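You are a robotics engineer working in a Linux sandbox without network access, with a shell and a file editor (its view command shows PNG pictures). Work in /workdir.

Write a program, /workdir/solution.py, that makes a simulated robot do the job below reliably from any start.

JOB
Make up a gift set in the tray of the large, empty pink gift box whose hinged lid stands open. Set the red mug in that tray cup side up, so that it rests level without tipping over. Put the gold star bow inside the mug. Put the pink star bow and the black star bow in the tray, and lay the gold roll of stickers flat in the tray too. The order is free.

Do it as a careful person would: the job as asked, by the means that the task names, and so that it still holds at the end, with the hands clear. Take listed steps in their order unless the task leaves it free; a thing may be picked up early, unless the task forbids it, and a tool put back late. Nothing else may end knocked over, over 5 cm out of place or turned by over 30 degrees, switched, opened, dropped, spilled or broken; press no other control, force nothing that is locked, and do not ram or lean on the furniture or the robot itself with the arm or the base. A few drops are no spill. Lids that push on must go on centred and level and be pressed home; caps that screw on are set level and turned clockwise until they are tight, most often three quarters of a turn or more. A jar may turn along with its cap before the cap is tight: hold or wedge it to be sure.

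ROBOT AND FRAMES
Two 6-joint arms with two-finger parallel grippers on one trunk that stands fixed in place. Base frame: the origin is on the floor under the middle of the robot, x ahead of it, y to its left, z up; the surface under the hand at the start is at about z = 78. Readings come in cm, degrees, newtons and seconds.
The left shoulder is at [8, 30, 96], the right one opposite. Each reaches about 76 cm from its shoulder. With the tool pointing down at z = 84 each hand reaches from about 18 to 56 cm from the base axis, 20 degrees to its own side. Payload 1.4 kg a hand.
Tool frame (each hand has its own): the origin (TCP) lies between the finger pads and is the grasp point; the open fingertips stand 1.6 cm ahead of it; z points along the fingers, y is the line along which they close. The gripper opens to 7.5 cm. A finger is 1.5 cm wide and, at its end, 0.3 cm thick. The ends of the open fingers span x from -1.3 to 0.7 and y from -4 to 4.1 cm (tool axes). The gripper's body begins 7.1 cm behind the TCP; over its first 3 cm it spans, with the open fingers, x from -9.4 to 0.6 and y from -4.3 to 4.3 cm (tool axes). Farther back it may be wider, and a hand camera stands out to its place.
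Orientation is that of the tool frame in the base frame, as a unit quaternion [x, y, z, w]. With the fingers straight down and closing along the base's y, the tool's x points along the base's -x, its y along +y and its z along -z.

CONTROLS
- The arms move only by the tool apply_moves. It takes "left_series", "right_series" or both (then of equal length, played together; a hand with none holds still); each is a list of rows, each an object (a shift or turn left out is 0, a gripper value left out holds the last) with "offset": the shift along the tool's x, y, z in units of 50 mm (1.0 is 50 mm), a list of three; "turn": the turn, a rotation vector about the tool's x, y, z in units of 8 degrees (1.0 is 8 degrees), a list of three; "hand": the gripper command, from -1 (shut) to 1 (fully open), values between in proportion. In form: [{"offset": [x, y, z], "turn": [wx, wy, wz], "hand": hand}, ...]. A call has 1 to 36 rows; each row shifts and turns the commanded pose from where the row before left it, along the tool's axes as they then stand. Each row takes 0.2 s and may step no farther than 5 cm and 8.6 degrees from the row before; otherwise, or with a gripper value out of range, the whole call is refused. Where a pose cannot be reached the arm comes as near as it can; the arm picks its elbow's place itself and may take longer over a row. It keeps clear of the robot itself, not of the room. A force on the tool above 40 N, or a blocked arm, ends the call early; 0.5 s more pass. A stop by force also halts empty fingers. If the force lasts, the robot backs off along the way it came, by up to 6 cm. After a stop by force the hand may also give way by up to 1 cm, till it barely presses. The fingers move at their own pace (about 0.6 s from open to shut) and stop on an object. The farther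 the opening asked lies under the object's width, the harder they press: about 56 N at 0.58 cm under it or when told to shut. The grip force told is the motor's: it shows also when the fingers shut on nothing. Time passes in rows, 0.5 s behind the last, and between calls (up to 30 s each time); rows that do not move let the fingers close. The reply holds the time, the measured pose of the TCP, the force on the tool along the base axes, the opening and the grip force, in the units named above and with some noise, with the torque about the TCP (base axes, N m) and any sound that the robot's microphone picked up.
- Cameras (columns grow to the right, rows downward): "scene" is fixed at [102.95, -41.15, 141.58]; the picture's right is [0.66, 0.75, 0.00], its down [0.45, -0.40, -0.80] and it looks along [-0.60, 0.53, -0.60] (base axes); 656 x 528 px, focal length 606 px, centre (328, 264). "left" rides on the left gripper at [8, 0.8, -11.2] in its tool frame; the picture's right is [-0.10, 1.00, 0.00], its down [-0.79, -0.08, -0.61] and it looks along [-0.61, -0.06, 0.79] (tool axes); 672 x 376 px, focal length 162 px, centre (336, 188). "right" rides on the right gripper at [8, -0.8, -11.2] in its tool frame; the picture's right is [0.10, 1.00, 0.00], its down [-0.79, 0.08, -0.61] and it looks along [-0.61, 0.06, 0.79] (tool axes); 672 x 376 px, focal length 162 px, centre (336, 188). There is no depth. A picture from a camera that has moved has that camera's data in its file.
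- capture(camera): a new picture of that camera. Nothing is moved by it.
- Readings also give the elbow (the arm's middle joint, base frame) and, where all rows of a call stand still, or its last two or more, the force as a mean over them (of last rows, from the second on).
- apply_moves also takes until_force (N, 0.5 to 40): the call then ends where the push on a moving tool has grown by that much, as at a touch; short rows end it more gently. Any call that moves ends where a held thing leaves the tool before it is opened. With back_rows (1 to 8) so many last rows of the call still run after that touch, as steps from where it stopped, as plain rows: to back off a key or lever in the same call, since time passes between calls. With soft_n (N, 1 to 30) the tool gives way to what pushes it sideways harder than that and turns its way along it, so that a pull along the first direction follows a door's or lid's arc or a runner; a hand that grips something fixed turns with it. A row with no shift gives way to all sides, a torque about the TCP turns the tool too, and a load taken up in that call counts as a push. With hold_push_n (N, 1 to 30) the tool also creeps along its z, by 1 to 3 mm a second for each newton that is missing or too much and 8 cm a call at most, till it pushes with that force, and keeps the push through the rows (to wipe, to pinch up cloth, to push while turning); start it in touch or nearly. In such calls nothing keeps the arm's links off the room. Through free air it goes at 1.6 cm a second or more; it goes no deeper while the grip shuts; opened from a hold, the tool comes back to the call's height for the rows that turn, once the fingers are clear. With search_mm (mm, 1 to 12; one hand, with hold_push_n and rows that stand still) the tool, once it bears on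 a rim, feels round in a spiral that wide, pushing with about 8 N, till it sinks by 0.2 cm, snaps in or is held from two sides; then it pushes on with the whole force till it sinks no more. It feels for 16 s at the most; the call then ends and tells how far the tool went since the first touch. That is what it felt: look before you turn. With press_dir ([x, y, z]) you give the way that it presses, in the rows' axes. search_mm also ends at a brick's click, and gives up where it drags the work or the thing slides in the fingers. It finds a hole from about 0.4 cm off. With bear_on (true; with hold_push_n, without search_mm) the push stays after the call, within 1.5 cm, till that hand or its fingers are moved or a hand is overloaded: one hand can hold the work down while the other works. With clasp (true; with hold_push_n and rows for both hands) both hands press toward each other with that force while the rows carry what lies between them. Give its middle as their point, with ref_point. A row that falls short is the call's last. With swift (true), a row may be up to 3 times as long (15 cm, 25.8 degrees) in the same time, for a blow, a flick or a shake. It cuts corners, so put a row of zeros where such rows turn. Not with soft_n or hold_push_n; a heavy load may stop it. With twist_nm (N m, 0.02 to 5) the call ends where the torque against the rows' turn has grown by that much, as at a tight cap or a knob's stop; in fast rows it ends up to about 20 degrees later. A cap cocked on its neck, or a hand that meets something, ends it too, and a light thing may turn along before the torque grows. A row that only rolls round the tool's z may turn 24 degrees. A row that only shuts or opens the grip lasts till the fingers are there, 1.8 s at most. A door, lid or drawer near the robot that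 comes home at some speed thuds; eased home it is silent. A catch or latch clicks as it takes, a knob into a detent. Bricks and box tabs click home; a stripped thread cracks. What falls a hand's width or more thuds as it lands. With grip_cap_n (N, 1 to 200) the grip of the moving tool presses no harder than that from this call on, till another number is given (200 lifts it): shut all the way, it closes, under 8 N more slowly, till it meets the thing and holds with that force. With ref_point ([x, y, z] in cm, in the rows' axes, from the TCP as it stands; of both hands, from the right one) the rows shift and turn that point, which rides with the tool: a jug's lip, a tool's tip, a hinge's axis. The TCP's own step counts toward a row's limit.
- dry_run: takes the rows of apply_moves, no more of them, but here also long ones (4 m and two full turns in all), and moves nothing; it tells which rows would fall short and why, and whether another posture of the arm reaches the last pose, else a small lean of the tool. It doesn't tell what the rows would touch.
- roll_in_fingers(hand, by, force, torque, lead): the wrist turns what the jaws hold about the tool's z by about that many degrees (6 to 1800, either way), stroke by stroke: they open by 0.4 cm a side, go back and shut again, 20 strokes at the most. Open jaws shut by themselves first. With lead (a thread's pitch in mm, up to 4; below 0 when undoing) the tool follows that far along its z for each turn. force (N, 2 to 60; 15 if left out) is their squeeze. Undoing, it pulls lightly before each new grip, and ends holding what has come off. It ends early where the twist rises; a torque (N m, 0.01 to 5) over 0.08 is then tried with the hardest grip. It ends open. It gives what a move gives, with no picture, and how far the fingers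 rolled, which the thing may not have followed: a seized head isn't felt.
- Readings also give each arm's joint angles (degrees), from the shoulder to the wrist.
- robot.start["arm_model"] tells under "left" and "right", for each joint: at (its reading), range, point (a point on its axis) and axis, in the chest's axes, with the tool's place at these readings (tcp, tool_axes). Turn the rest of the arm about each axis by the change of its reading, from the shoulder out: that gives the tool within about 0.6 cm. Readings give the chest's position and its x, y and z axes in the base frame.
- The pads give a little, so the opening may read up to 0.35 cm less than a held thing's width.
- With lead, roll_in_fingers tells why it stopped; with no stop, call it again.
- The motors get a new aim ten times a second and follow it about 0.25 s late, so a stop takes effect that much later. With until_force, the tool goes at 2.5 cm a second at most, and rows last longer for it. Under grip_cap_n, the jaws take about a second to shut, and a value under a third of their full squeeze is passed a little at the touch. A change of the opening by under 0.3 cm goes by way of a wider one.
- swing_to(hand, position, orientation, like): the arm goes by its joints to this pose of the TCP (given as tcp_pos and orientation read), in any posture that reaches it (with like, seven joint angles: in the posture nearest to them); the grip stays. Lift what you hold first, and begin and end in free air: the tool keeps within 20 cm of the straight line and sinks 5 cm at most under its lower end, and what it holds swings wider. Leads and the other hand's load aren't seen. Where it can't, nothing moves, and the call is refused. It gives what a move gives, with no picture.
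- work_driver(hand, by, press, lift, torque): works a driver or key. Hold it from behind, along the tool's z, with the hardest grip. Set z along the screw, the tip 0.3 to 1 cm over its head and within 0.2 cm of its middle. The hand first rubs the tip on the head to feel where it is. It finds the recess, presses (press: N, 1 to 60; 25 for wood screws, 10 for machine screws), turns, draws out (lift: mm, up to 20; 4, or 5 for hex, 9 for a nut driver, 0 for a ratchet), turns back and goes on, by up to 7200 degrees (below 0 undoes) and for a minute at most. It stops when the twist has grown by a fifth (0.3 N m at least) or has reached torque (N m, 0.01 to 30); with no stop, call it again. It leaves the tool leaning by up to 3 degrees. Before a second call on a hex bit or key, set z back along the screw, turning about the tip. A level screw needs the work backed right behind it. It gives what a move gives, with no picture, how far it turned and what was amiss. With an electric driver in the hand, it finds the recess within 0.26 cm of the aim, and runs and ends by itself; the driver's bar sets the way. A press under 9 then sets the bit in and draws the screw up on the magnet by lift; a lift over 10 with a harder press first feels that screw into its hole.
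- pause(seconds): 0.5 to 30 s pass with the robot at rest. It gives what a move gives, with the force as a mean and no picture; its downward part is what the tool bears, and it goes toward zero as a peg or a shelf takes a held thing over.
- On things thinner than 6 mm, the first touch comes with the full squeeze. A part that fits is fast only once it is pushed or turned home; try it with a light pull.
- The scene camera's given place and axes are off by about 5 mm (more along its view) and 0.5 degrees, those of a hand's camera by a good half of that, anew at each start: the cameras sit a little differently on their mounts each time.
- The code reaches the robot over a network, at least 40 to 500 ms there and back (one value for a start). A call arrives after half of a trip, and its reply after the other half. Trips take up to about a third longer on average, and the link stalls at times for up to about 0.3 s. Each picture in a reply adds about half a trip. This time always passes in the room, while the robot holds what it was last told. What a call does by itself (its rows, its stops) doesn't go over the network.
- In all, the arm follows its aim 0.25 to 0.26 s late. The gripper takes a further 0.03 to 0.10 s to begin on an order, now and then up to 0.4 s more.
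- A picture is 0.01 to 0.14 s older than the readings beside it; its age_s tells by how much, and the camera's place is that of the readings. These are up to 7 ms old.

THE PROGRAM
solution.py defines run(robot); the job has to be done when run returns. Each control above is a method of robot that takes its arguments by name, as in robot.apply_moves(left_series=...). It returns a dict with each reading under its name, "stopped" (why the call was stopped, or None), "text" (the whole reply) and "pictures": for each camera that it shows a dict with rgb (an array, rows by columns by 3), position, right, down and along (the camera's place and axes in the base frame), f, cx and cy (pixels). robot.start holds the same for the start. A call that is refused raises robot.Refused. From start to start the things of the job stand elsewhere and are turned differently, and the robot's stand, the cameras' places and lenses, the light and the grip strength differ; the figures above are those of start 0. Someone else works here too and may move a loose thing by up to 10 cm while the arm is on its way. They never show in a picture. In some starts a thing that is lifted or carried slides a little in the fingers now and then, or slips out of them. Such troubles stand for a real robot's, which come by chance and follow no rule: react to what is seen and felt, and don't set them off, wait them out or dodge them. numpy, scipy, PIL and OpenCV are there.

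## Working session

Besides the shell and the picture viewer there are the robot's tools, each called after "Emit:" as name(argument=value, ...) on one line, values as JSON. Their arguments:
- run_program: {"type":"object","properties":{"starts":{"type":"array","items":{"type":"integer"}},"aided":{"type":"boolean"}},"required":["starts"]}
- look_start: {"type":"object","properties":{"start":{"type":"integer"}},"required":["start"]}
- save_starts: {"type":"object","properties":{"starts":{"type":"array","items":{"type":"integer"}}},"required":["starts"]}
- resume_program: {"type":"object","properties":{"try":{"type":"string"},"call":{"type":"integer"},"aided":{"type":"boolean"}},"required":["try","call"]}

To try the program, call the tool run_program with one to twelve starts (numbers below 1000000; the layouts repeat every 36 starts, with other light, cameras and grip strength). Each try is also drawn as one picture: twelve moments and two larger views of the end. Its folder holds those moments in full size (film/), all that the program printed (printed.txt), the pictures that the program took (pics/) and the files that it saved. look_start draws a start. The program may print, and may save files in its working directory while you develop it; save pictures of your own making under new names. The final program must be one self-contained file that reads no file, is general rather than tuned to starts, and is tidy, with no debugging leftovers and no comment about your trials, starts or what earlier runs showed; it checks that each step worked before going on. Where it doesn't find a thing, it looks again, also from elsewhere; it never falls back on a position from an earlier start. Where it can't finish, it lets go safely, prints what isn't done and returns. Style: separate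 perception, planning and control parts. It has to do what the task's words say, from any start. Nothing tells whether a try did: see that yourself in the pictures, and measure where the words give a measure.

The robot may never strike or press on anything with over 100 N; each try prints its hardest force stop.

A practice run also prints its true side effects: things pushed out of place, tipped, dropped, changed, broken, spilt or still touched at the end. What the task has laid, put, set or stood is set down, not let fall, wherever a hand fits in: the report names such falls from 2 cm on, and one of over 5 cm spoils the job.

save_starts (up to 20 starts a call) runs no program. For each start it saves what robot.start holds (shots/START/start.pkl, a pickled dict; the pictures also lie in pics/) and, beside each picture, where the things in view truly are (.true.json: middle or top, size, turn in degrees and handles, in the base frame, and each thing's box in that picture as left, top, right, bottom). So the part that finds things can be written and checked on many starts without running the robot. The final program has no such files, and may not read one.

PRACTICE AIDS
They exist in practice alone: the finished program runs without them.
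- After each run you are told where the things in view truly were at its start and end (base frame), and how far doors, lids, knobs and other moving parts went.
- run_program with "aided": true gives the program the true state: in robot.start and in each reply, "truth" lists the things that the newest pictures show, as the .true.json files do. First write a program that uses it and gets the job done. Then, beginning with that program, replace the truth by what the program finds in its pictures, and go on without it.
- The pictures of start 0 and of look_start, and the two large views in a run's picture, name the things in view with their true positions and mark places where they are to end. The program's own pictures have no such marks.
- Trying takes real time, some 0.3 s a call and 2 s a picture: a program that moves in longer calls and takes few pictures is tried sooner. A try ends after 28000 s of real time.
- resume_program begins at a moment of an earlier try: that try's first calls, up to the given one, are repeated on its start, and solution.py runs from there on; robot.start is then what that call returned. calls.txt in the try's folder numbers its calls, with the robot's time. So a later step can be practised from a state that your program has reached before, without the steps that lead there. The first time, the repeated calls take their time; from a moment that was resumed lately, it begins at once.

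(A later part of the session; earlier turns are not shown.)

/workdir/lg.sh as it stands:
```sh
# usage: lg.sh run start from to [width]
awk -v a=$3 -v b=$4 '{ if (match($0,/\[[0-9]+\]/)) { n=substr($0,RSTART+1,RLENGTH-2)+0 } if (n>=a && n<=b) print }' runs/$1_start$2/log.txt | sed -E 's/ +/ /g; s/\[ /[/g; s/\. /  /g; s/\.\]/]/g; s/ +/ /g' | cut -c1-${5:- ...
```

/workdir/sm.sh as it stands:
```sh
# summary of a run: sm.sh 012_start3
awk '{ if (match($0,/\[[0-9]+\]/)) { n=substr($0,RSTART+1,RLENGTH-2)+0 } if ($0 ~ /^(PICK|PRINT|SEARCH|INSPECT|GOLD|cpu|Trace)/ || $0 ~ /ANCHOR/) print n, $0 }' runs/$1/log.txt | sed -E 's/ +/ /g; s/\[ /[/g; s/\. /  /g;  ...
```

```bash
cd /workdir && ./lg.sh 034 303 0 101 230 | cut -c1-230
```

```text
LOOK [0] scene None | red mu[74.9 -16.2] gold r[48 -52] gold s[52.2 4.3] black [37.5 -23.6] pink s[56.4 -16.8] h4
 truth mug[75.3 -15.9 82.7] star[52.2 4.4 78.9] star[56.3 -16.8 78.9] star[37.3 -23.6 78.9] seal[48 -51.9 79.5]
LOOK [0] left True twist [2.7 2.7 1.5] shift [0.71 0.23 0.03] | red mu[74.9 -16.2] gold r[48 -52] gold s[52.2 4.3] black [37.5 -23.6] pink s[56.4 -16.8] h4
 truth mug[75.3 -15.9 82.7] star[52.2 4.4 78.9] star[56.3 -16.8 78.9] star[37.3 -23.6 78.9] seal[48 -51.9 79.5]
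LOOK [0] right False twist [0 0 0] shift [0 0 0] | red mu[74.9 -16.2] gold r[48 -52] gold s[52.2 4.3] black [37.5 -23.6] pink s[56.4 -16.8] h4
 truth mug[75.3 -15.9 82.7] star[52.2 4.4 78.9] star[56.3 -16.8 78.9] star[37.3 -23.6 78.9] seal[48 -51.9 79.5]
 [1] t5.6 l rows 9 at [31.49 55.44 96.86] [45 19 -0] lag [0.03 -0.02 -0.14] [-0.1 0.5 -0.3 0.3 0.1 -0.1] F [4 3 1] w 7.5 g 0.0 
 [3] t8.9 r rows 6 at [47.31 -37.79 96.79] [-10 34 -0] lag [0.08 0.22 -0.21] [0.3 0.7 -0.6 0.6 -0 0.2] F [6 -0 1] w 7.5 g 0.0 
LOOK [5] right True twist [2.1 0.9 -1.3] shift [0.27 0.32 -0.42] | red mu[74.9 -16.2] gold r[48.3 -52.3] gold s[52.2 4.3] black [37.5 -23.6] pink s[56 -16.9] h4
 truth mug[75.3 -15.9 82.7] star[52.2 4.4 78.9] star[56.3 -16.8 78.9] star[37.3 -23.6 78.9] seal[48 -51.9 79.5]
PICK gold star bow right [37 45 0] rim 0 -> red mug [74.93 -16.17 87.5 ] cost 1.8
 [6] t12.3 r rows 1 at [47.52 -37.52 96.26] [-12 32 2] lag [0.02 0.17 -0.32] [0.3 0.6 -0.2 0.2 -0.1 0.2] F [2 -0 0] w 7.5 g 0.1 
 [7] t15.9 r rows 13 at [51.77 3.67 91.86] [36 45 0] lag [0.04 -0.22 0.36] [-0.2 -0.6 0.3 -0 0.1 -0.1] F [-5 -5 -1] w 7.5 g 0.0 
LOOK [9] right False twist [2.1 0.9 -1.3] shift [0.27 0.32 -0.42] | red mu[74.9 -16.2] gold r[48.3 -52.3] gold s[51.8 5.5] black [37.5 -23.6] pink s[56 -16.9] h4
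 truth mug[75.3 -15.9 82.7] star[52.2 4.4 78.9] star[56.3 -16.8 78.9] star[37.3 -23.6 78.9] seal[48 -51.9 79.5]
 [10] t19.1 r rows 1 at [51.23 4.97 91.99] [37 45 -0] lag [-0.03 -0.14 0.49] [-0.1 -0.8 0.4 -0 0.1 0.4] F [-7 -7 -1] w 7.5 g 0.1 
 [11] t20.7 r rows 4 at [51.43 5.44 83.72] [37 45 -0] lag [0.17 0.33 0.71] [0.2 -0.3 -1.1 0.9 -0.1 0.1] F [0 -0 3] w 7.5 g 0.1 
LOOK [12] right False twist [2.1 0.9 -1.3] shift [0.27 0.32 -0.42] | red mu[74.9 -16.2] gold r[48.3 -52.3] gold s[51.5 5.3] black [37.5 -23.6] pink s[56 -16.9] h4
 truth mug[75.3 -15.9 82.7] star[52.2 4.4 78.9]<tool [3.5 -1.3 3.4]> star[56.3 -16.8 78.9] star[37.3 -23.6 78.9] seal[48 -51.9 79.5]
 [13] t22.6 r rows 1 at [50.66 4.7 82.36] [37 44 -0] lag [-0.19 0.18 -0.24] [0.3 0.2 0.1 -0.2 -0.1 0 ] F [6 3 -1] w 7.5 g 0.0 
 [14] t23.7 r rows 1 at [50.76 4.69 82.49] [37 44 -0] lag [-0.43 0 -0.69] [0.3 0.4 0.5 -0 -0.3 0 ] F [3 3 -0] w 7.5 g 0.2 
 [15] t24.7 r rows 1 at [51.09 4.86 82.92] [37 45 -0] lag [-0.34 -0.01 -0.75] [0.2 0.7 0.1 0.3 -0.1 0.1] F [-2 -2 -0] w 7.5 g 0.0 
 settled 3 err [-0.08 0.02 0.27] rot 0.5
LOOK [16] right False twist [2.1 0.9 -1.3] shift [0.27 0.32 -0.42] | red mu[74.9 -16.2] gold r[48.3 -52.3] gold s[51.6 5 ] black [37.5 -23.6] pink s[56 -16.9] h4
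 truth mug[75.3 -15.9 82.7] star[52.2 4.4 78.9]<tool [2.4 -1 3.4]> star[56.3 -16.8 78.9] star[37.3 -23.6 78.9] seal[48 -51.9 79.5]
 [17] t26.6 r rows 1 at [51.18 4.82 83.07] [36 45 0] lag [-0.26 0.23 -0.78] [0.4 1 -0.4 0.2 -0.1 -0.1] F [5 5 -2] w 7.5 g 0.1 
 [18] t27.6 r rows 1 at [51.35 4.56 83.28] [36 45 -0] lag [-0.04 0.16 -0.71] [0.2 1.1 -0.6 0.1 -0.2 -0.2] F [3 3 -1] w 7.5 g 0.0 
 [19] t28.6 r rows 1 at [51.14 4.45 83.25] [36 45 0] lag [-0.03 -0.02 -0.74] [0 1 -0.5 0.2 -0.1 -0.1] F [4 3 -2] w 7.5 g 0.1 
 [20] t29.6 r rows 1 at [51.04 4.54 83.26] [36 45 0] lag [-0.1 -0.08 -0.76] [0 0.9 -0.4 0.4 -0.1 -0.2] F [3 2 -1] w 7.5 g 0.0 
 settled 4 err [0.08 0.07 0.03] rot 0.6
 [21] t30.7 r rows 1 at [51.3 4.62 83.24] [36 46 0] lag [0.16 -0 0.22] [-0.1 -0.1 -0.2 0 0.1 -0 ] F [4 4 -1] w 7.5 g 0.1 
 [22] t31.9 r rows 1 at [51.29 4.69 82.89] [36 46 0] lag [0.27 0.06 0.88] [-0.1 -0.9 -0.1 0 -0.1 -0.1] F [1 2 2] w 7.5 g 0.1 
 [23] t32.9 r rows 1 at [51.1 4.58 81.68] [36 46 0] lag [0.19 -0.06 0.67] [-0.2 -0.8 0.3 -0.3 0 -0 ] F [1 1 2] w 7.5 g 0.0 
 [24] t33.9 r rows 1 at [51.05 4.73 80.68] [36 46 0] lag [0.14 0.09 0.67] [-0 -0.8 0.2 -0.2 -0 -0.1] F [-2 -3 3] w 7.5 g 0.0 
 [25] t35.0 r rows 1 at [51.15 4.66 80.66] [36 46 0] lag [0.23 0.1 0.84] [-0.1 -0.9 0 -0.1 -0 -0.1] F [1 0 2] w 7.5 g 0.0 
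 [26] t36.1 r rows 1 at [51.1 4.61 80.38] [36 46 0] lag [0.18 0.05 0.74] [-0.1 -0.9 0.3 -0.4 -0 -0 ] F [-0 -1 2] w 7.5 g 0.0 
 lowered 6 err [0.02 0 0.11] rot 1.4
 [27] t38.5 r rows 1 at [51.02 4.6 80.16] [36 46 0] lag [0.1 0.04 0.52] [-0 -0.6 0.3 -0.3 -0.1 -0.1] F [-0 0 2] w 4.92 g 21.4 
 [28] t39.5 r rows 1 at [51.02 4.6 80.15] [36 46 0] lag [0.1 0.04 0.51] [-0 -0.6 0.3 -0.3 -0.1 -0.1] F [-0 0 2] w 4.92 g 21.8 
 [29] t40.9 r rows 3 at [50.71 4.35 81.85] [36 44 0] lag [-0.31 -0.25 -1.1 ] [-0 0.9 0.5 -0.2 -0 -0.2] F [-2 -2 -1] w 4.92 g 21.7 
 [30] t42.7 r rows 5 at [51.25 5 92.67] [37 44 0] lag [-0.01 -0.11 -1.33] [-0.1 1.1 0.7 -0.8 0.1 -0 ] F [-2 -1 -3] w 4.92 g 21.6 
SET red mug [74.93 -16.17 87.5 ]
 [31] t47.3 r rows 17 at [73.43 -16.48 92.99] [11 61 -0] lag [0.01 -0 1.1 ] [0 -0.8 -0.4 0.6 -0.2 -0.1] F [0 0 2] w 4.92 g 22.0 
LOOK [33] right True twist [2.5 0.1 -1.5] shift [0.82 0.04 -0.76] grip [0.66 0 1.64] up [-0.24 -0.04 0.97] | red mu[75.7 -15.7] gold r[48.3 -52.3] black [37.5 -23.6] pink s[56 -16.9] h3
 truth mug[75.3 -15.9 82.7] star[75 -16.6 91.8]tilt14<tool [0.2 -0 1.2]> star[56.3 -16.8 78.9] star[37.3 -23.6 78.9] seal[48 -51.9 79.5]
 [34] t50.6 r rows 2 at [74.88 -16.1 91.39] [11 60 -0] lag [-0 -0.24 0.5 ] [-0.1 -0.7 0.5 -0.2 -0.4 -0.1] F [-12 -2 -1] w 4.92 g 21.5 
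LOOK [35] right True twist [2.5 -0.2 -1.6] shift [0.9 -0.24 -0.85] grip [0.66 0 1.64] up [-0.25 -0.04 0.97] | red mu[75.8 -15.7] gold r[48.3 -52.3] black [37.5 -23.6] pink s[56 -16.9] h3
 truth mug[75.3 -15.9 82.7]<tool [7.4 0.5 4.6]> star[76 -16.3 90.7]tilt15<tool [0.1 -0.1 1.2]> star[56.3 -16.8 78.9] star[37.3 -23.6 78.9] seal[48 -51.9 79.5]
 [36] t52.6 r rows 1 at [74.99 -16.26 91.46] [11 60 -0] lag [0.06 -0.39 0.55] [-0.2 -0.7 0.4 -0.1 -0.4 -0.1] F [-13 -4 -1] w 4.92 g 21.7 
 [37] t53.7 r rows 1 at [74.9 -15.78 91.36] [12 60 -0] lag [0.05 -0.3 0.84] [-0.2 -0.9 0.3 -0 -0.3 0 ] F [-6 -3 0] w 4.92 g 21.9 
 [38] t54.7 r rows 1 at [74.9 -15.8 90.97] [12 60 -0] lag [0.03 -0.23 0.76] [-0.1 -0.9 0.4 -0.2 -0.3 0 ] F [-2 -0 1] w 4.92 g 21.6 
 settled 2 err [0.03 -0.07 -0.06] rot 0.2
 [39] t55.7 r rows 1 at [75.02 -15.76 90.25] [12 60 -0] lag [0.15 -0.19 1.04] [-0.1 -0.6 -0.6 0.5 -0.2 -0 ] F [2 0 2] w 4.92 g 21.4 
 [40] t56.7 r rows 1 at [75.08 -15.72 89.33] [12 60 -0] lag [0.26 -0.07 1.12] [-0.1 -0.4 -1.3 0.8 -0.2 -0 ] F [4 1 2] w 4.92 g 21.6 
 [41] t57.9 r rows 1 at [74.69 -15.8 87.97] [12 59 -0] lag [-0.06 -0.06 0.2 ] [0 -0.3 0 0.3 -0.2 0 ] F [-15 -4 1] w 4.92 g 21.2 
 lowered 3 err [0.24 -0.07 0.94] rot 0.8
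 [42] t59.9 r rows 1 at [74.76 -15.93 88.13] [12 59 -0] lag [0.01 -0.19 0.36] [-0.1 -0.4 0.1 0.1 -0.3 -0.1] F [-1 -0 1] w 5.62 g 0.1 
 [43] t61.3 r rows 3 at [74.17 -16.13 88.36] [12 57 -0] lag [-0.59 -0.2 -2.57] [-0.1 1.2 1.6 0.1 -0 -0 ] F [-5 -0 -3] w 5.62 g 0.0 
 [44] t62.5 r rows 2 at [72.87 -16.37 89.75] [12 54 -0] lag [-1.14 -0.32 -4.64] [0 2.5 1.3 2.3 -0.3 -0 ] F [3 0 -6] w 5.62 g 0.1 
LOOK [45] right True twist [2.8 -0 -1.6] shift [0.78 -0.22 -1.13] | red mu[73.3 -16.2] gold r[48.3 -52.3] black [37.5 -23.6] pink s[56 -16.9] h4
 truth mug[72.8 -16.4 84.3]tilt5<tool [4.3 -0.2 3.2]> star[73 -16.2 81.1]tilt5<tool [6.8 0 5.2]> star[56.3 -16.8 78.9] star[37.3 -23.6 78.9] seal[48 -51.9 79.5]
LOOK [46] scene None | red mu[73.3 -16.2] gold r[48.3 -52.3] black [37.5 -23.6] pink s[56 -16.9] h3
 truth mug[72.8 -16.4 84.4]tilt5 star[73.1 -16.2 81.1]tilt5 star[56.3 -16.8 78.9] star[37.3 -23.6 78.9]
LOOK_INTO_MUG [] set()
PICK gold roll of stickers right [-48 45 0] rim 0 -> tray [73.58 -45.16 79.3 ] cost 2.9
 [47] t75.8 r rows 1 at [72.77 -16.36 89.71] [12 54 0] lag [-1.12 -0.33 -4.4 ] [-0 2.3 1.2 2.4 -0.2 -0 ] F [4 1 -4] w 5.64 g 0.1 
 [48] t80.5 r rows 17 at [48.25 -51.39 91.32] [-47 44 1] lag [0.4 0.45 -0.18] [0.3 0.5 -0.4 0.2 1.2 0.1] F [6 -1 1] w 5.66 g 0.2 
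LOOK [50] right True twist [3.4 1.8 -2.7] shift [0.9 1.33 -0.77] | red mu[73.3 -16.2] black [37.5 -23.6] pink s[56 -16.9] h3
 truth mug[47.8 -47.1 86.8]tilt14<tool [5.2 1.3 2 ]> star[47.8 -46.8 83.2]tilt14 star[58.1 -14.1 78.9] star[38.8 -19.9 78.9] seal[48 -48.7 79.5]
PRINT Setback: the gold roll of stickers is not where it was
RECOVER ['gold roll of stickers'] set()
LOOK [51] scene None | black [37.5 -23.6] pink s[56 -16.9] red mu[45.1 -55 ] h34
 truth mug[47.7 -50.2 86.8]tilt14 star[47.7 -50 83.2]tilt14 star[56.3 -16.7 78.9] star[37.3 -23.5 78.9] seal[48 -51.8 79.5]
SEARCH ['gold roll of stickers'] set()
 [52] t86.7 r rows 7 at [31.81 -55.64 96.05] [-45 19 0] lag [0.35 -0.18 -0.95] [0.3 2.4 -0.9 0.2 -0.3 -0.5] F [4 -4 -1] w 5.71 g 0.1 
LOOK [54] scene None | black [37.5 -23.6] pink s[56 -16.9] red mu[19.6 -67.9] h48
 truth mug[29.2 -54.4 92.6]tilt39 star[28.2 -53.1 88.8]tilt39 star[56.3 -16.7 78.9] star[37.3 -23.5 78.9] seal[48 -51.8 79.5]
 [55] t91.1 l rows 6 at [12.54 65.48 97.08] [80 20 -0] lag [0.29 0.03 0.08] [-0.5 0.4 -0.7 0.6 0.2 0.4] F [0 5 2] w 7.5 g 0.1 
 [57] t94.7 r rows 6 at [12.43 -65.16 96.56] [-80 19 0] lag [0.17 0.29 -0.44] [0.3 0.7 -0.1 0.8 -0 -0.2] F [0 -2 -2] w 5.69 g 0.1 
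LOOK [59] scene None | black [37.5 -23.6] pink s[56 -16.9] h48
 truth mug[11.7 -63.2 92.7]tilt38 star[11.6 -61.6 88.9]tilt38 star[56.3 -16.7 78.9] star[37.3 -23.5 78.9] seal[48 -51.8 79.5]
 [60] t98.8 r rows 6 at [31.41 -55.38 95.94] [-46 18 1] lag [-0.05 0.08 -1.06] [-0.1 1.4 0.5 -0.2 0.1 -0.5] F [4 -5 -1] w 5.72 g 0.0 
 [62] t104.0 l rows 16 at [34.98 22.43 96.85] [-14 0 -1] lag [0 0.19 -0.15] [0.6 -0.5 0.9 -0.8 -0.4 -0.1] F [-5 2 -1] w 7.5 g 0.0 
LOOK [64] left True twist [3 2.8 2 ] shift [0.66 0.29 -0.18] | black [37.5 -23.6] pink s[56 -16.9] h48
 truth mug[29.1 -54.4 92.4]tilt37 star[56.3 -16.7 78.9] star[37.3 -23.5 78.9] seal[48 -51.8 79.5]
 [65] t108.2 l rows 7 at [23.45 5.42 97 ] [-54 0 -0] lag [0.25 -0.01 0 ] [0.6 0.2 -0.2 -0.1 -0.3 -0 ] F [5 -4 2] w 7.5 g 0.0 
LOOK [67] left False twist [3 2.8 2 ] shift [0.66 0.29 -0.18] | black [37.5 -23.6] pink s[56 -16.9] h48
 truth mug[29.1 -54.4 92.4]tilt37 star[56.3 -16.7 78.9] star[37.3 -23.5 78.9] seal[48 -51.8 79.5]
 [68] t114.2 l rows 16 at [32.97 42.67 97.1 ] [25 0 0] lag [-0.22 -0.01 0.1 ] [-0 -0.8 0.7 -0.3 0.2 -0.3] F [-3 -2 -2] w 7.5 g 0.1 
LOOK [70] left False twist [3 2.8 2 ] shift [0.66 0.29 -0.18] | black [37.5 -23.6] pink s[56 -16.9] h48
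 truth mug[29.1 -54.4 92.3]tilt36 star[56.3 -16.7 78.9] star[37.3 -23.5 78.9] seal[48 -51.8 79.5]
 [71] t119.4 l rows 12 at [50.54 18.04 97.06] [-15 17 -0] lag [0.11 -0.05 0.06] [0 -0.5 0.8 -1 -0 0.3] F [-7 3 -3] w 7.5 g 0.0 
LOOK [73] left True twist [3.2 2.9 1.9] shift [0.18 0.38 -0.34] | black [37.5 -23.6] pink s[56 -16.9] h48
 truth mug[29.2 -54.4 92.3]tilt36 star[56.3 -16.7 78.9] star[37.3 -23.5 78.9] seal[48 -51.8 79.5]
 [74] t123.9 l rows 9 at [32.32 -7.41 97.37] [-55 16 -0] lag [-0.06 0.27 0.37] [0.1 -1 0.8 -0.1 -0.1 -0.1] F [4 -5 4] w 7.5 g 0.0 
LOOK [76] left True twist [3.9 3.5 2.3] shift [0.4 0.43 -0.52] | black [37.1 -24.3] pink s[56 -16.9] h48
 truth mug[29.2 -54.5 92.3]tilt36 star[56.3 -16.7 78.9] star[37.3 -23.5 78.9] seal[48 -51.8 79.5]
 [77] t130.3 l rows 18 at [47.47 49.18 97.21] [25 16 -0] lag [-0.22 -0.26 0.21] [-0.3 -1.4 1.9 -0.9 0.2 -0.1] F [-6 -4 -3] w 7.5 g 0.1 
LOOK [79] left False twist [3.9 3.5 2.3] shift [0.4 0.43 -0.52] | black [37.1 -24.3] pink s[56 -16.9] h48
 truth mug[29.2 -54.5 92.3]tilt35 star[56.3 -16.7 78.9] star[37.3 -23.5 78.9] seal[48 -51.8 79.5]
 [80] t134.7 l rows 9 at [31.53 55.37 96.73] [45 19 -0] lag [0.07 -0.09 -0.27] [-0.2 0.8 -0.4 0.5 0.1 -0 ] F [4 3 2] w 7.5 g 0.1 
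 [82] t139.1 r rows 12 at [35.19 -22.3 96.54] [15 1 1] lag [0.21 -0.06 -0.46] [-0.5 -0.3 1.3 -1.8 0.4 0.2] F [-5 -2 -5] w 5.8 g 0.0 
LOOK [84] right True twist [1.6 0.3 -1.7] shift [0.54 0.22 -0.15] | pink s[56 -16.9] h48
 truth mug[31.7 -25 94.4]tilt51<tool [3.7 -0.6 2.6]> star[56.3 -16.7 78.9] star[37.3 -23.5 78.9] seal[48 -51.8 79.5]
 [85] t143.3 r rows 7 at [23.46 -5.23 96.53] [55 1 -0] lag [0.26 0.2 -0.47] [-0.1 -0.1 1.1 -1.8 -0.1 0.3] F [-3 -5 -6] w 5.79 g 0.1 
LOOK [87] right False twist [1.6 0.3 -1.7] shift [0.54 0.22 -0.15] | pink s[56 -16.9] black [37.1 -22.7] h48
 truth mug[22.1 -8.9 93.9]tilt52<tool [4 -1 2.6]> star[56.3 -16.7 78.9] star[37.3 -23.5 78.9] seal[48 -51.8 79.5]
 [88] t149.3 r rows 16 at [33.37 -42.94 96.52] [-25 1 -0] lag [0.18 -0.26 -0.48] [-0 -0.4 1.4 -2.1 -0.4 0.2] F [-5 2 -5] w 5.8 g 0.0 
LOOK [90] right False twist [1.6 0.3 -1.7] shift [0.54 0.22 -0.15] | pink s[56 -16.9] black [37.4 -23.8] gold r[48.5 -52.7] h48
 truth mug[30.1 -41.6 93.9]tilt51<tool [3.6 -0.2 2.7]> star[56.3 -16.7 78.9] star[37.3 -23.5 78.9] seal[48 -51.8 79.5]
 [91] t154.9 r rows 13 at [50.35 -18.15 96.39] [15 15 0] lag [-0.08 -0.06 -0.61] [-0.1 0.4 0.7 -0.4 -0 -0.2] F [2 0 -1] w 5.84 g 0.1 
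LOOK [93] right True twist [2 0.5 -1.5] shift [0.3 -0.23 -0.14] | black [37.4 -23.8] gold r[48.5 -52.7] h48
 truth mug[47.8 -19.4 92.4]tilt37<tool [3.4 -0.2 3.2]> star[56.3 -16.7 78.9] star[37.3 -23.5 78.9] seal[48 -51.8 79.5]
 [94] t160.2 r rows 10 at [32.12 7.63 96.41] [55 15 -0] lag [-0.26 -0.05 -0.59] [0.3 0.1 1.1 -0.4 -0.1 -0.2] F [-1 -3 -3] w 5.84 g 0.1 
LOOK [96] right False twist [2 0.5 -1.5] shift [0.3 -0.23 -0.14] | black [37.4 -23.8] gold r[48.5 -52.7] h48
 truth mug[31.3 5.1 92.2]tilt36<tool [3.7 -0.7 3.4]> star[56.3 -16.7 78.9] star[37.3 -23.5 78.9] seal[48 -51.8 79.5]
 [97] t166.7 r rows 18 at [47.55 -49.35 96.34] [-25 15 -0] lag [-0.14 0.09 -0.66] [0.2 -0 1.5 -0.9 -0.3 0 ] F [-12 6 -7] w 5.88 g 0.1 
LOOK [99] right True twist [2.3 1 -1.3] shift [0.37 0.43 -0.2 ] | black [37.4 -23.8] h48
 truth mug[45.5 -47.9 92.2]tilt35<tool [3.3 -0.1 3.3]> star[56.3 -16.7 78.9] star[37.3 -23.5 78.9] seal[48 -51.8 79.5]
PICK black star bow right [51 35 0] rim 0 -> tray [72.47 -36.2 79.3 ] cost 2.9
 [100] t170.1 r rows 1 at [47.62 -48.71 96.31] [-25 15 0] lag [-0.14 0.07 -0.63] [0.1 0 1.3 -0.8 -0.3 0 ] F [-6 3 -5] w 5.88 g 0.0 
 [101] t174.7 r rows 18 at [36.58 -24.6 90.88] [50 33 1] lag [-0.44 -0.37 -0.62] [-0.2 1 -0.1 1.2 -0.9 -0.2] F [6 1 0] w 5.89 g 0.1 
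```

```bash
cd /workdir && ./sm.sh 034_start309 | uniq -f1 | cut -c1-200; ./sm.sh 034_start291 | uniq -f1 | cut -c1-200
```

```text
6 PICK gold star bow left [11 35 -0] rim 0 -> red mug [67.43 20.73 87.5 ] cost 0.8
39 PICK gold roll of stickers right [30 45 0] rim 0 -> tray [75.15 -13.48 79.95] cost 7.9
72 PICK pink star bow right [40 45 0] rim 0 -> tray [74.04 -25.58 79.3 ] cost 5.3
103 PICK black star bow right [55 35 0] rim 0 -> tray [69.75 -21.15 81.3 ] cost 19.6
138 PICK red mug left [12 45 0] rim 1 -> table [39 9 78] cost 7.6
166 PRINT Setback: the red mug met something on its way down
182 PICK red mug right [68 60 0] rim -1 -> tray [70.1 -6.85 78.3 ] cost 5.2
200 PRINT Setback: the right arm was stopped: stopped in row 7 (right hand): the held thing left the tool; the commanded pose is n
201 PICK red mug right [63 60 0] rim -1 -> tray [70.1 -6.85 78.3 ] cost 5.3
235 INSPECT [] set()
238 PRINT The gift set is made up.
238 cpu 48.499730851
6 PICK gold star bow left [-34 45 -0] rim 0 -> red mug [75.32 14.22 87.5 ] cost 2.5
39 PICK gold roll of stickers right [-8 45 -0] rim 0 -> tray [74.57 -14.06 79.3 ] cost 5.5
66 PICK pink star bow right [41 35 0] rim 0 -> tray [70.71 -20.37 79.3 ] cost 4.7
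94 PICK black star bow right [58 40 0] rim 0 -> tray [73.5 -26.16 79.3 ] cost 5.4
128 PICK red mug left [7 65 0] rim 1 -> table [39 9 78] cost 9.9
151 PRINT Setback: the fingers met something over the red mug
153 PICK red mug left [-33 65 0] rim -1 -> table [54 6 78] cost 10.7
184 PICK red mug right [17 60 -0] rim 1 -> tray [71.07 -4.63 78.3 ] cost 4.2
220 INSPECT [] set()
223 PRINT The gift set is made up.
223 cpu 47.438528016999996
```

```bash
cd /workdir && ./lg.sh 034 309 0 6 230 | cut -c1-230; ./lg.sh 034 309 39 72 200 | grep -v '^ truth' | cut -c1-200
```

```text
LOOK [0] scene None | red mu[67.4 20.7] gold r[45.5 -22.9] gold s[49.8 38.8] black [35.5 12 ] pink s[54.6 10.9] h20
 truth mug[67.7 21 82.7] star[49.7 39 78.9] star[54.5 11 78.9] star[35.1 12 78.9] seal[45.5 -22.9 79.5]
LOOK [0] left True twist [-1.1 -2 2.7] shift [0.61 0.11 -0.35] | red mu[67.4 20.7] gold r[45.5 -22.9] gold s[49.8 38.8] black [35.3 12.2] pink s[54.6 10.9] h20
 truth mug[67.7 21 82.7] star[49.7 39 78.9] star[54.5 11 78.9] star[35.1 12 78.9] seal[45.5 -22.9 79.5]
LOOK [0] right False twist [0 0 0] shift [0 0 0] | red mu[67.4 20.7] gold r[45.5 -22.9] gold s[49.8 38.8] black [35.3 12.2] pink s[54.6 10.9] h20
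 truth mug[67.7 21 82.7] star[49.7 39 78.9] star[54.5 11 78.9] star[35.1 12 78.9] seal[45.5 -22.9 79.5]
 [1] t5.4 l rows 8 at [31.45 55.05 96.48] [45 19 -0] lag [-0 -0.4 -0.52] [-0.4 0.5 0.4 0.3 -0.1 0.4] F [1 0 -1] w 7.52 g 0.0 
 [3] t8.6 r rows 6 at [46.94 -20.7 96.74] [13 34 0] lag [0.01 -0.13 -0.26] [-0.3 0.6 -0.4 0.5 0.3 0.1] F [8 1 2] w 7.49 g 0.0 
LOOK [5] right True twist [-3.6 -1.8 0.4] shift [0.03 0.71 1.19] | red mu[67.4 20.7] gold r[45.5 -22.8] gold s[49.8 38.8] black [35.3 12.2] pink s[54.6 10.9] h20
 truth mug[67.7 21 82.7] star[49.7 39 78.9] star[54.5 11 78.9] star[35.1 12 78.9] seal[45.5 -22.9 79.5]
 [6] t13.4 r rows 11 at [31.32 -55.28 96.83] [-45 20 -0] lag [-0.14 0.17 -0.17] [0.1 -0.8 1.4 -0.9 -0.2 -0.2] F [-3 5 -3] w 7.49 g 0.1 
PICK gold star bow left [11 35 -0] rim 0 -> red mug [67.43 20.73 87.5 ] cost 0.8
 [39] t57.0 l rows 19 at [31.51 55.4 97.35] [45 20 0] lag [0.05 -0.05 0.35] [-0.3 -0.4 -0.2 0.2 0.5 0.4] F [-3 -4 -2] w 5.95 g 0.1 
PICK gold roll of stickers right [30 45 0] rim 0 -> tray [75.15 -13.48 79.95] cost 7.9
 [41] t58.6 r rows 1 at [31.45 -55.56 97.15] [-45 20 -0] lag [-0.01 -0.11 0.15] [-0 -0.3 0.1 -0.3 -0.2 -0.1] F [-2 2 -1] w 7.49 g 0.1 
 [42] t62.7 r rows 16 at [44.44 -23.25 91.31] [30 44 -0] lag [-0.49 -0.11 -0.19] [0.1 -0.7 1 0.1 -0.6 -0.4] F [-4 -1 0] w 7.49 g 0.1 
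LOOK [44] right True twist [-3.4 -1.9 0.4] shift [0.13 0.48 1.03] | red mu[68 21] gold r[45.9 -22.6] black [35.3 12.2] pink s[54.6 10.9] h3
 [45] t65.7 r rows 4 at [45.61 -23 84 ] [31 45 -1] lag [0.29 -0.11 0.34] [-0.1 -0.3 -0.3 -0 -0.1 0.2] F [0 -0 4] w 7.49 g 0.0 
LOOK [46] right True twist [-3.3 -1.6 0.5] shift [0.17 0.21 1.06] | red mu[68 21] gold r[45.9 -22.7] black [35.3 12.2] pink s[54.6 10.9] h3
 [47] t67.4 r rows 1 at [45.27 -23.17 83.68] [31 45 -0] lag [0.19 -0.13 0.18] [-0.2 -0.2 0.1 -0.5 0 0 ] F [-3 0 -1] w 7.49 g 0.0 
 settled 1 err [0.09 0.11 0.17] rot 0.5
 [48] t68.2 r rows 1 at [45.35 -23.17 82.83] [31 45 -0] lag [0.22 -0.2 0.32] [-0.3 -0.4 -0.1 -0.1 0 0.1] F [0 -0 2] w 7.49 g 0.0 
 [49] t69.2 r rows 1 at [45.29 -22.98 81.8 ] [31 45 -0] lag [0.16 -0.09 0.29] [-0.1 -0.4 0 -0.1 0 0.1] F [2 -2 1] w 7.49 g 0.1 
 [50] t70.0 r rows 1 at [45.27 -23.02 80.8 ] [31 45 -0] lag [0.14 -0.07 0.29] [-0.1 -0.4 -0.1 0.2 0 0.1] F [0 -0 3] w 7.49 g 0.0 
 [51] t70.8 r rows 1 at [45.28 -23.01 80.43] [31 45 0] lag [0.09 -0.06 0.27] [-0.1 -0.5 -0.1 0.3 -0 0 ] F [1 -0 2] w 7.49 g 0.0 
 lowered 4 err [0.08 -0.05 0.02] rot 0.6
 [52] t72.2 r rows 1 at [45.32 -23.04 80.39] [31 45 -0] lag [0.13 -0.09 0.23] [-0.1 -0.4 -0 0.1 -0.1 0.1] F [-2 0 1] w 6.25 g 31.1 
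 [53] t73.0 r rows 1 at [45.32 -23.04 80.39] [31 45 -0] lag [0.13 -0.09 0.23] [-0.1 -0.4 -0 0.1 -0.1 0.1] F [-2 0 0] w 6.25 g 30.3 
 [54] t74.3 r rows 3 at [44.79 -23.15 83.02] [30 44 1] lag [-0.53 -0.11 -0.77] [-0.1 0.8 0.4 0.2 0 0.1] F [-0 0 -4] w 6.25 g 29.9 
 [55] t75.9 r rows 5 at [44.98 -23 93.11] [30 44 1] lag [-0.34 -0.11 -0.89] [-0.2 0.8 0.6 -0 0.2 0.1] F [-1 -1 -4] w 6.25 g 30.0 
SET tray [75.15 -13.48 79.95]
 [56] t80.3 r rows 16 at [71.3 -14.45 91.52] [14 59 -0] lag [-0.25 -0.14 0.02] [-0.1 -0.2 -0.3 1.4 0 0.2] F [-6 -1 1] w 6.25 g 30.4 
LOOK [58] right True twist [-3.4 -0.8 -0 ] shift [-0.26 0.24 1.34] grip [1.23 0 2.16] up [-0.24 -0.07 0.97] | red mu[68 21] black [35.3 12.2] pink s[54.6 10.9] h3
 [59] t83.5 r rows 1 at [69.41 -15.47 90.69] [13 54 0] lag [-0.5 0.2 -0.81] [0.2 0.1 0.9 0.4 0.2 -0 ] F [-14 -3 -2] w 6.25 g 30.7 
LOOK [61] right True twist [-3.3 -0.6 0.2] shift [-0.34 0.65 1.28] grip [1.23 0 2.16] up [-0.15 -0.03 0.99] | red mu[68 21] black [35.3 12.2] pink s[54.6 10.9] h3
 [62] t85.8 r rows 1 at [69.57 -15.43 90.96] [13 54 0] lag [-0.34 0.22 -0.54] [0.2 0.3 0 0.8 0 -0.1] F [-2 -1 -1] w 6.25 g 30.5 
 [63] t87.3 r rows 4 at [72.42 -14.93 83.79] [13 54 -0] lag [-0.41 0.11 0.24] [0.1 -0.9 0.8 0.9 0.1 -0 ] F [-4 -0 1] w 6.25 g 30.9 
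 [64] t88.1 r rows 1 at [72.83 -15.04 83.16] [13 55 -0] lag [-0.28 0.14 -0.26] [0.2 -0.3 0.9 0 -0.1 -0.1] F [5 2 0] w 6.25 g 30.6 
 settled 1 err [0 -0 0.39] rot 0.2
 [65] t89.0 r rows 1 at [72.99 -15.11 82.76] [13 55 -0] lag [-0.12 0.07 0.34] [0 -0.5 0.1 0.6 0.1 0 ] F [-12 -2 1] w 6.25 g 30.1 
 [66] t89.8 r rows 1 at [72.99 -15.12 82.16] [13 56 0] lag [-0.04 0.05 0.75] [0 -1.3 1 -0.1 0 -0.1] F [-2 -0 1] w 6.25 g 30.0 
 [67] t90.8 r rows 1 at [72.91 -15.13 81.19] [13 55 -0] lag [-0.05 0.04 0.4 ] [0 -0.7 0.5 0.1 -0.1 -0.1] F [-12 -2 2] w 6.25 g 30.5 
 lowered 3 err [-0.08 0.09 0.36] rot 0.2
 [68] t91.8 r rows 1 at [72.9 -15.12 81.15] [13 55 -0] lag [-0.06 0.05 0.36] [0.1 -0.5 0.2 0.4 -0 -0.1] F [-4 0 1] w 7.5 g 0.0 
 [69] t93.3 r rows 4 at [72.59 -15.11 83.12] [13 54 0] lag [-0.31 0.01 -1.43] [0 0.9 0.7 -0.5 0.1 -0.1] F [-8 -2 -2] w 7.5 g 0.0 
 [70] t94.7 r rows 4 at [69.76 -15.63 92.34] [13 54 0] lag [-0.15 0.02 -1.66] [0 1 1.2 -0.9 -0 -0.1] F [3 1 -3] w 7.5 g 0.0 
LOOK [71] right True twist [-3.4 -0.8 0.3] shift [-0.22 0.54 1.15] | red mu[68 21] black [35.3 12.2] pink s[54.6 10.9] gold r[73.7 -14.7] h3
LOOK [72] scene None | red mu[68 21] black [35.3 12.2] pink s[54.6 10.9] gold r[73.7 -14.7] h3
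PICK pink star bow right [40 45 0] rim 0 -> tray [74.04 -25.58 79.3 ] cost 5.3
```

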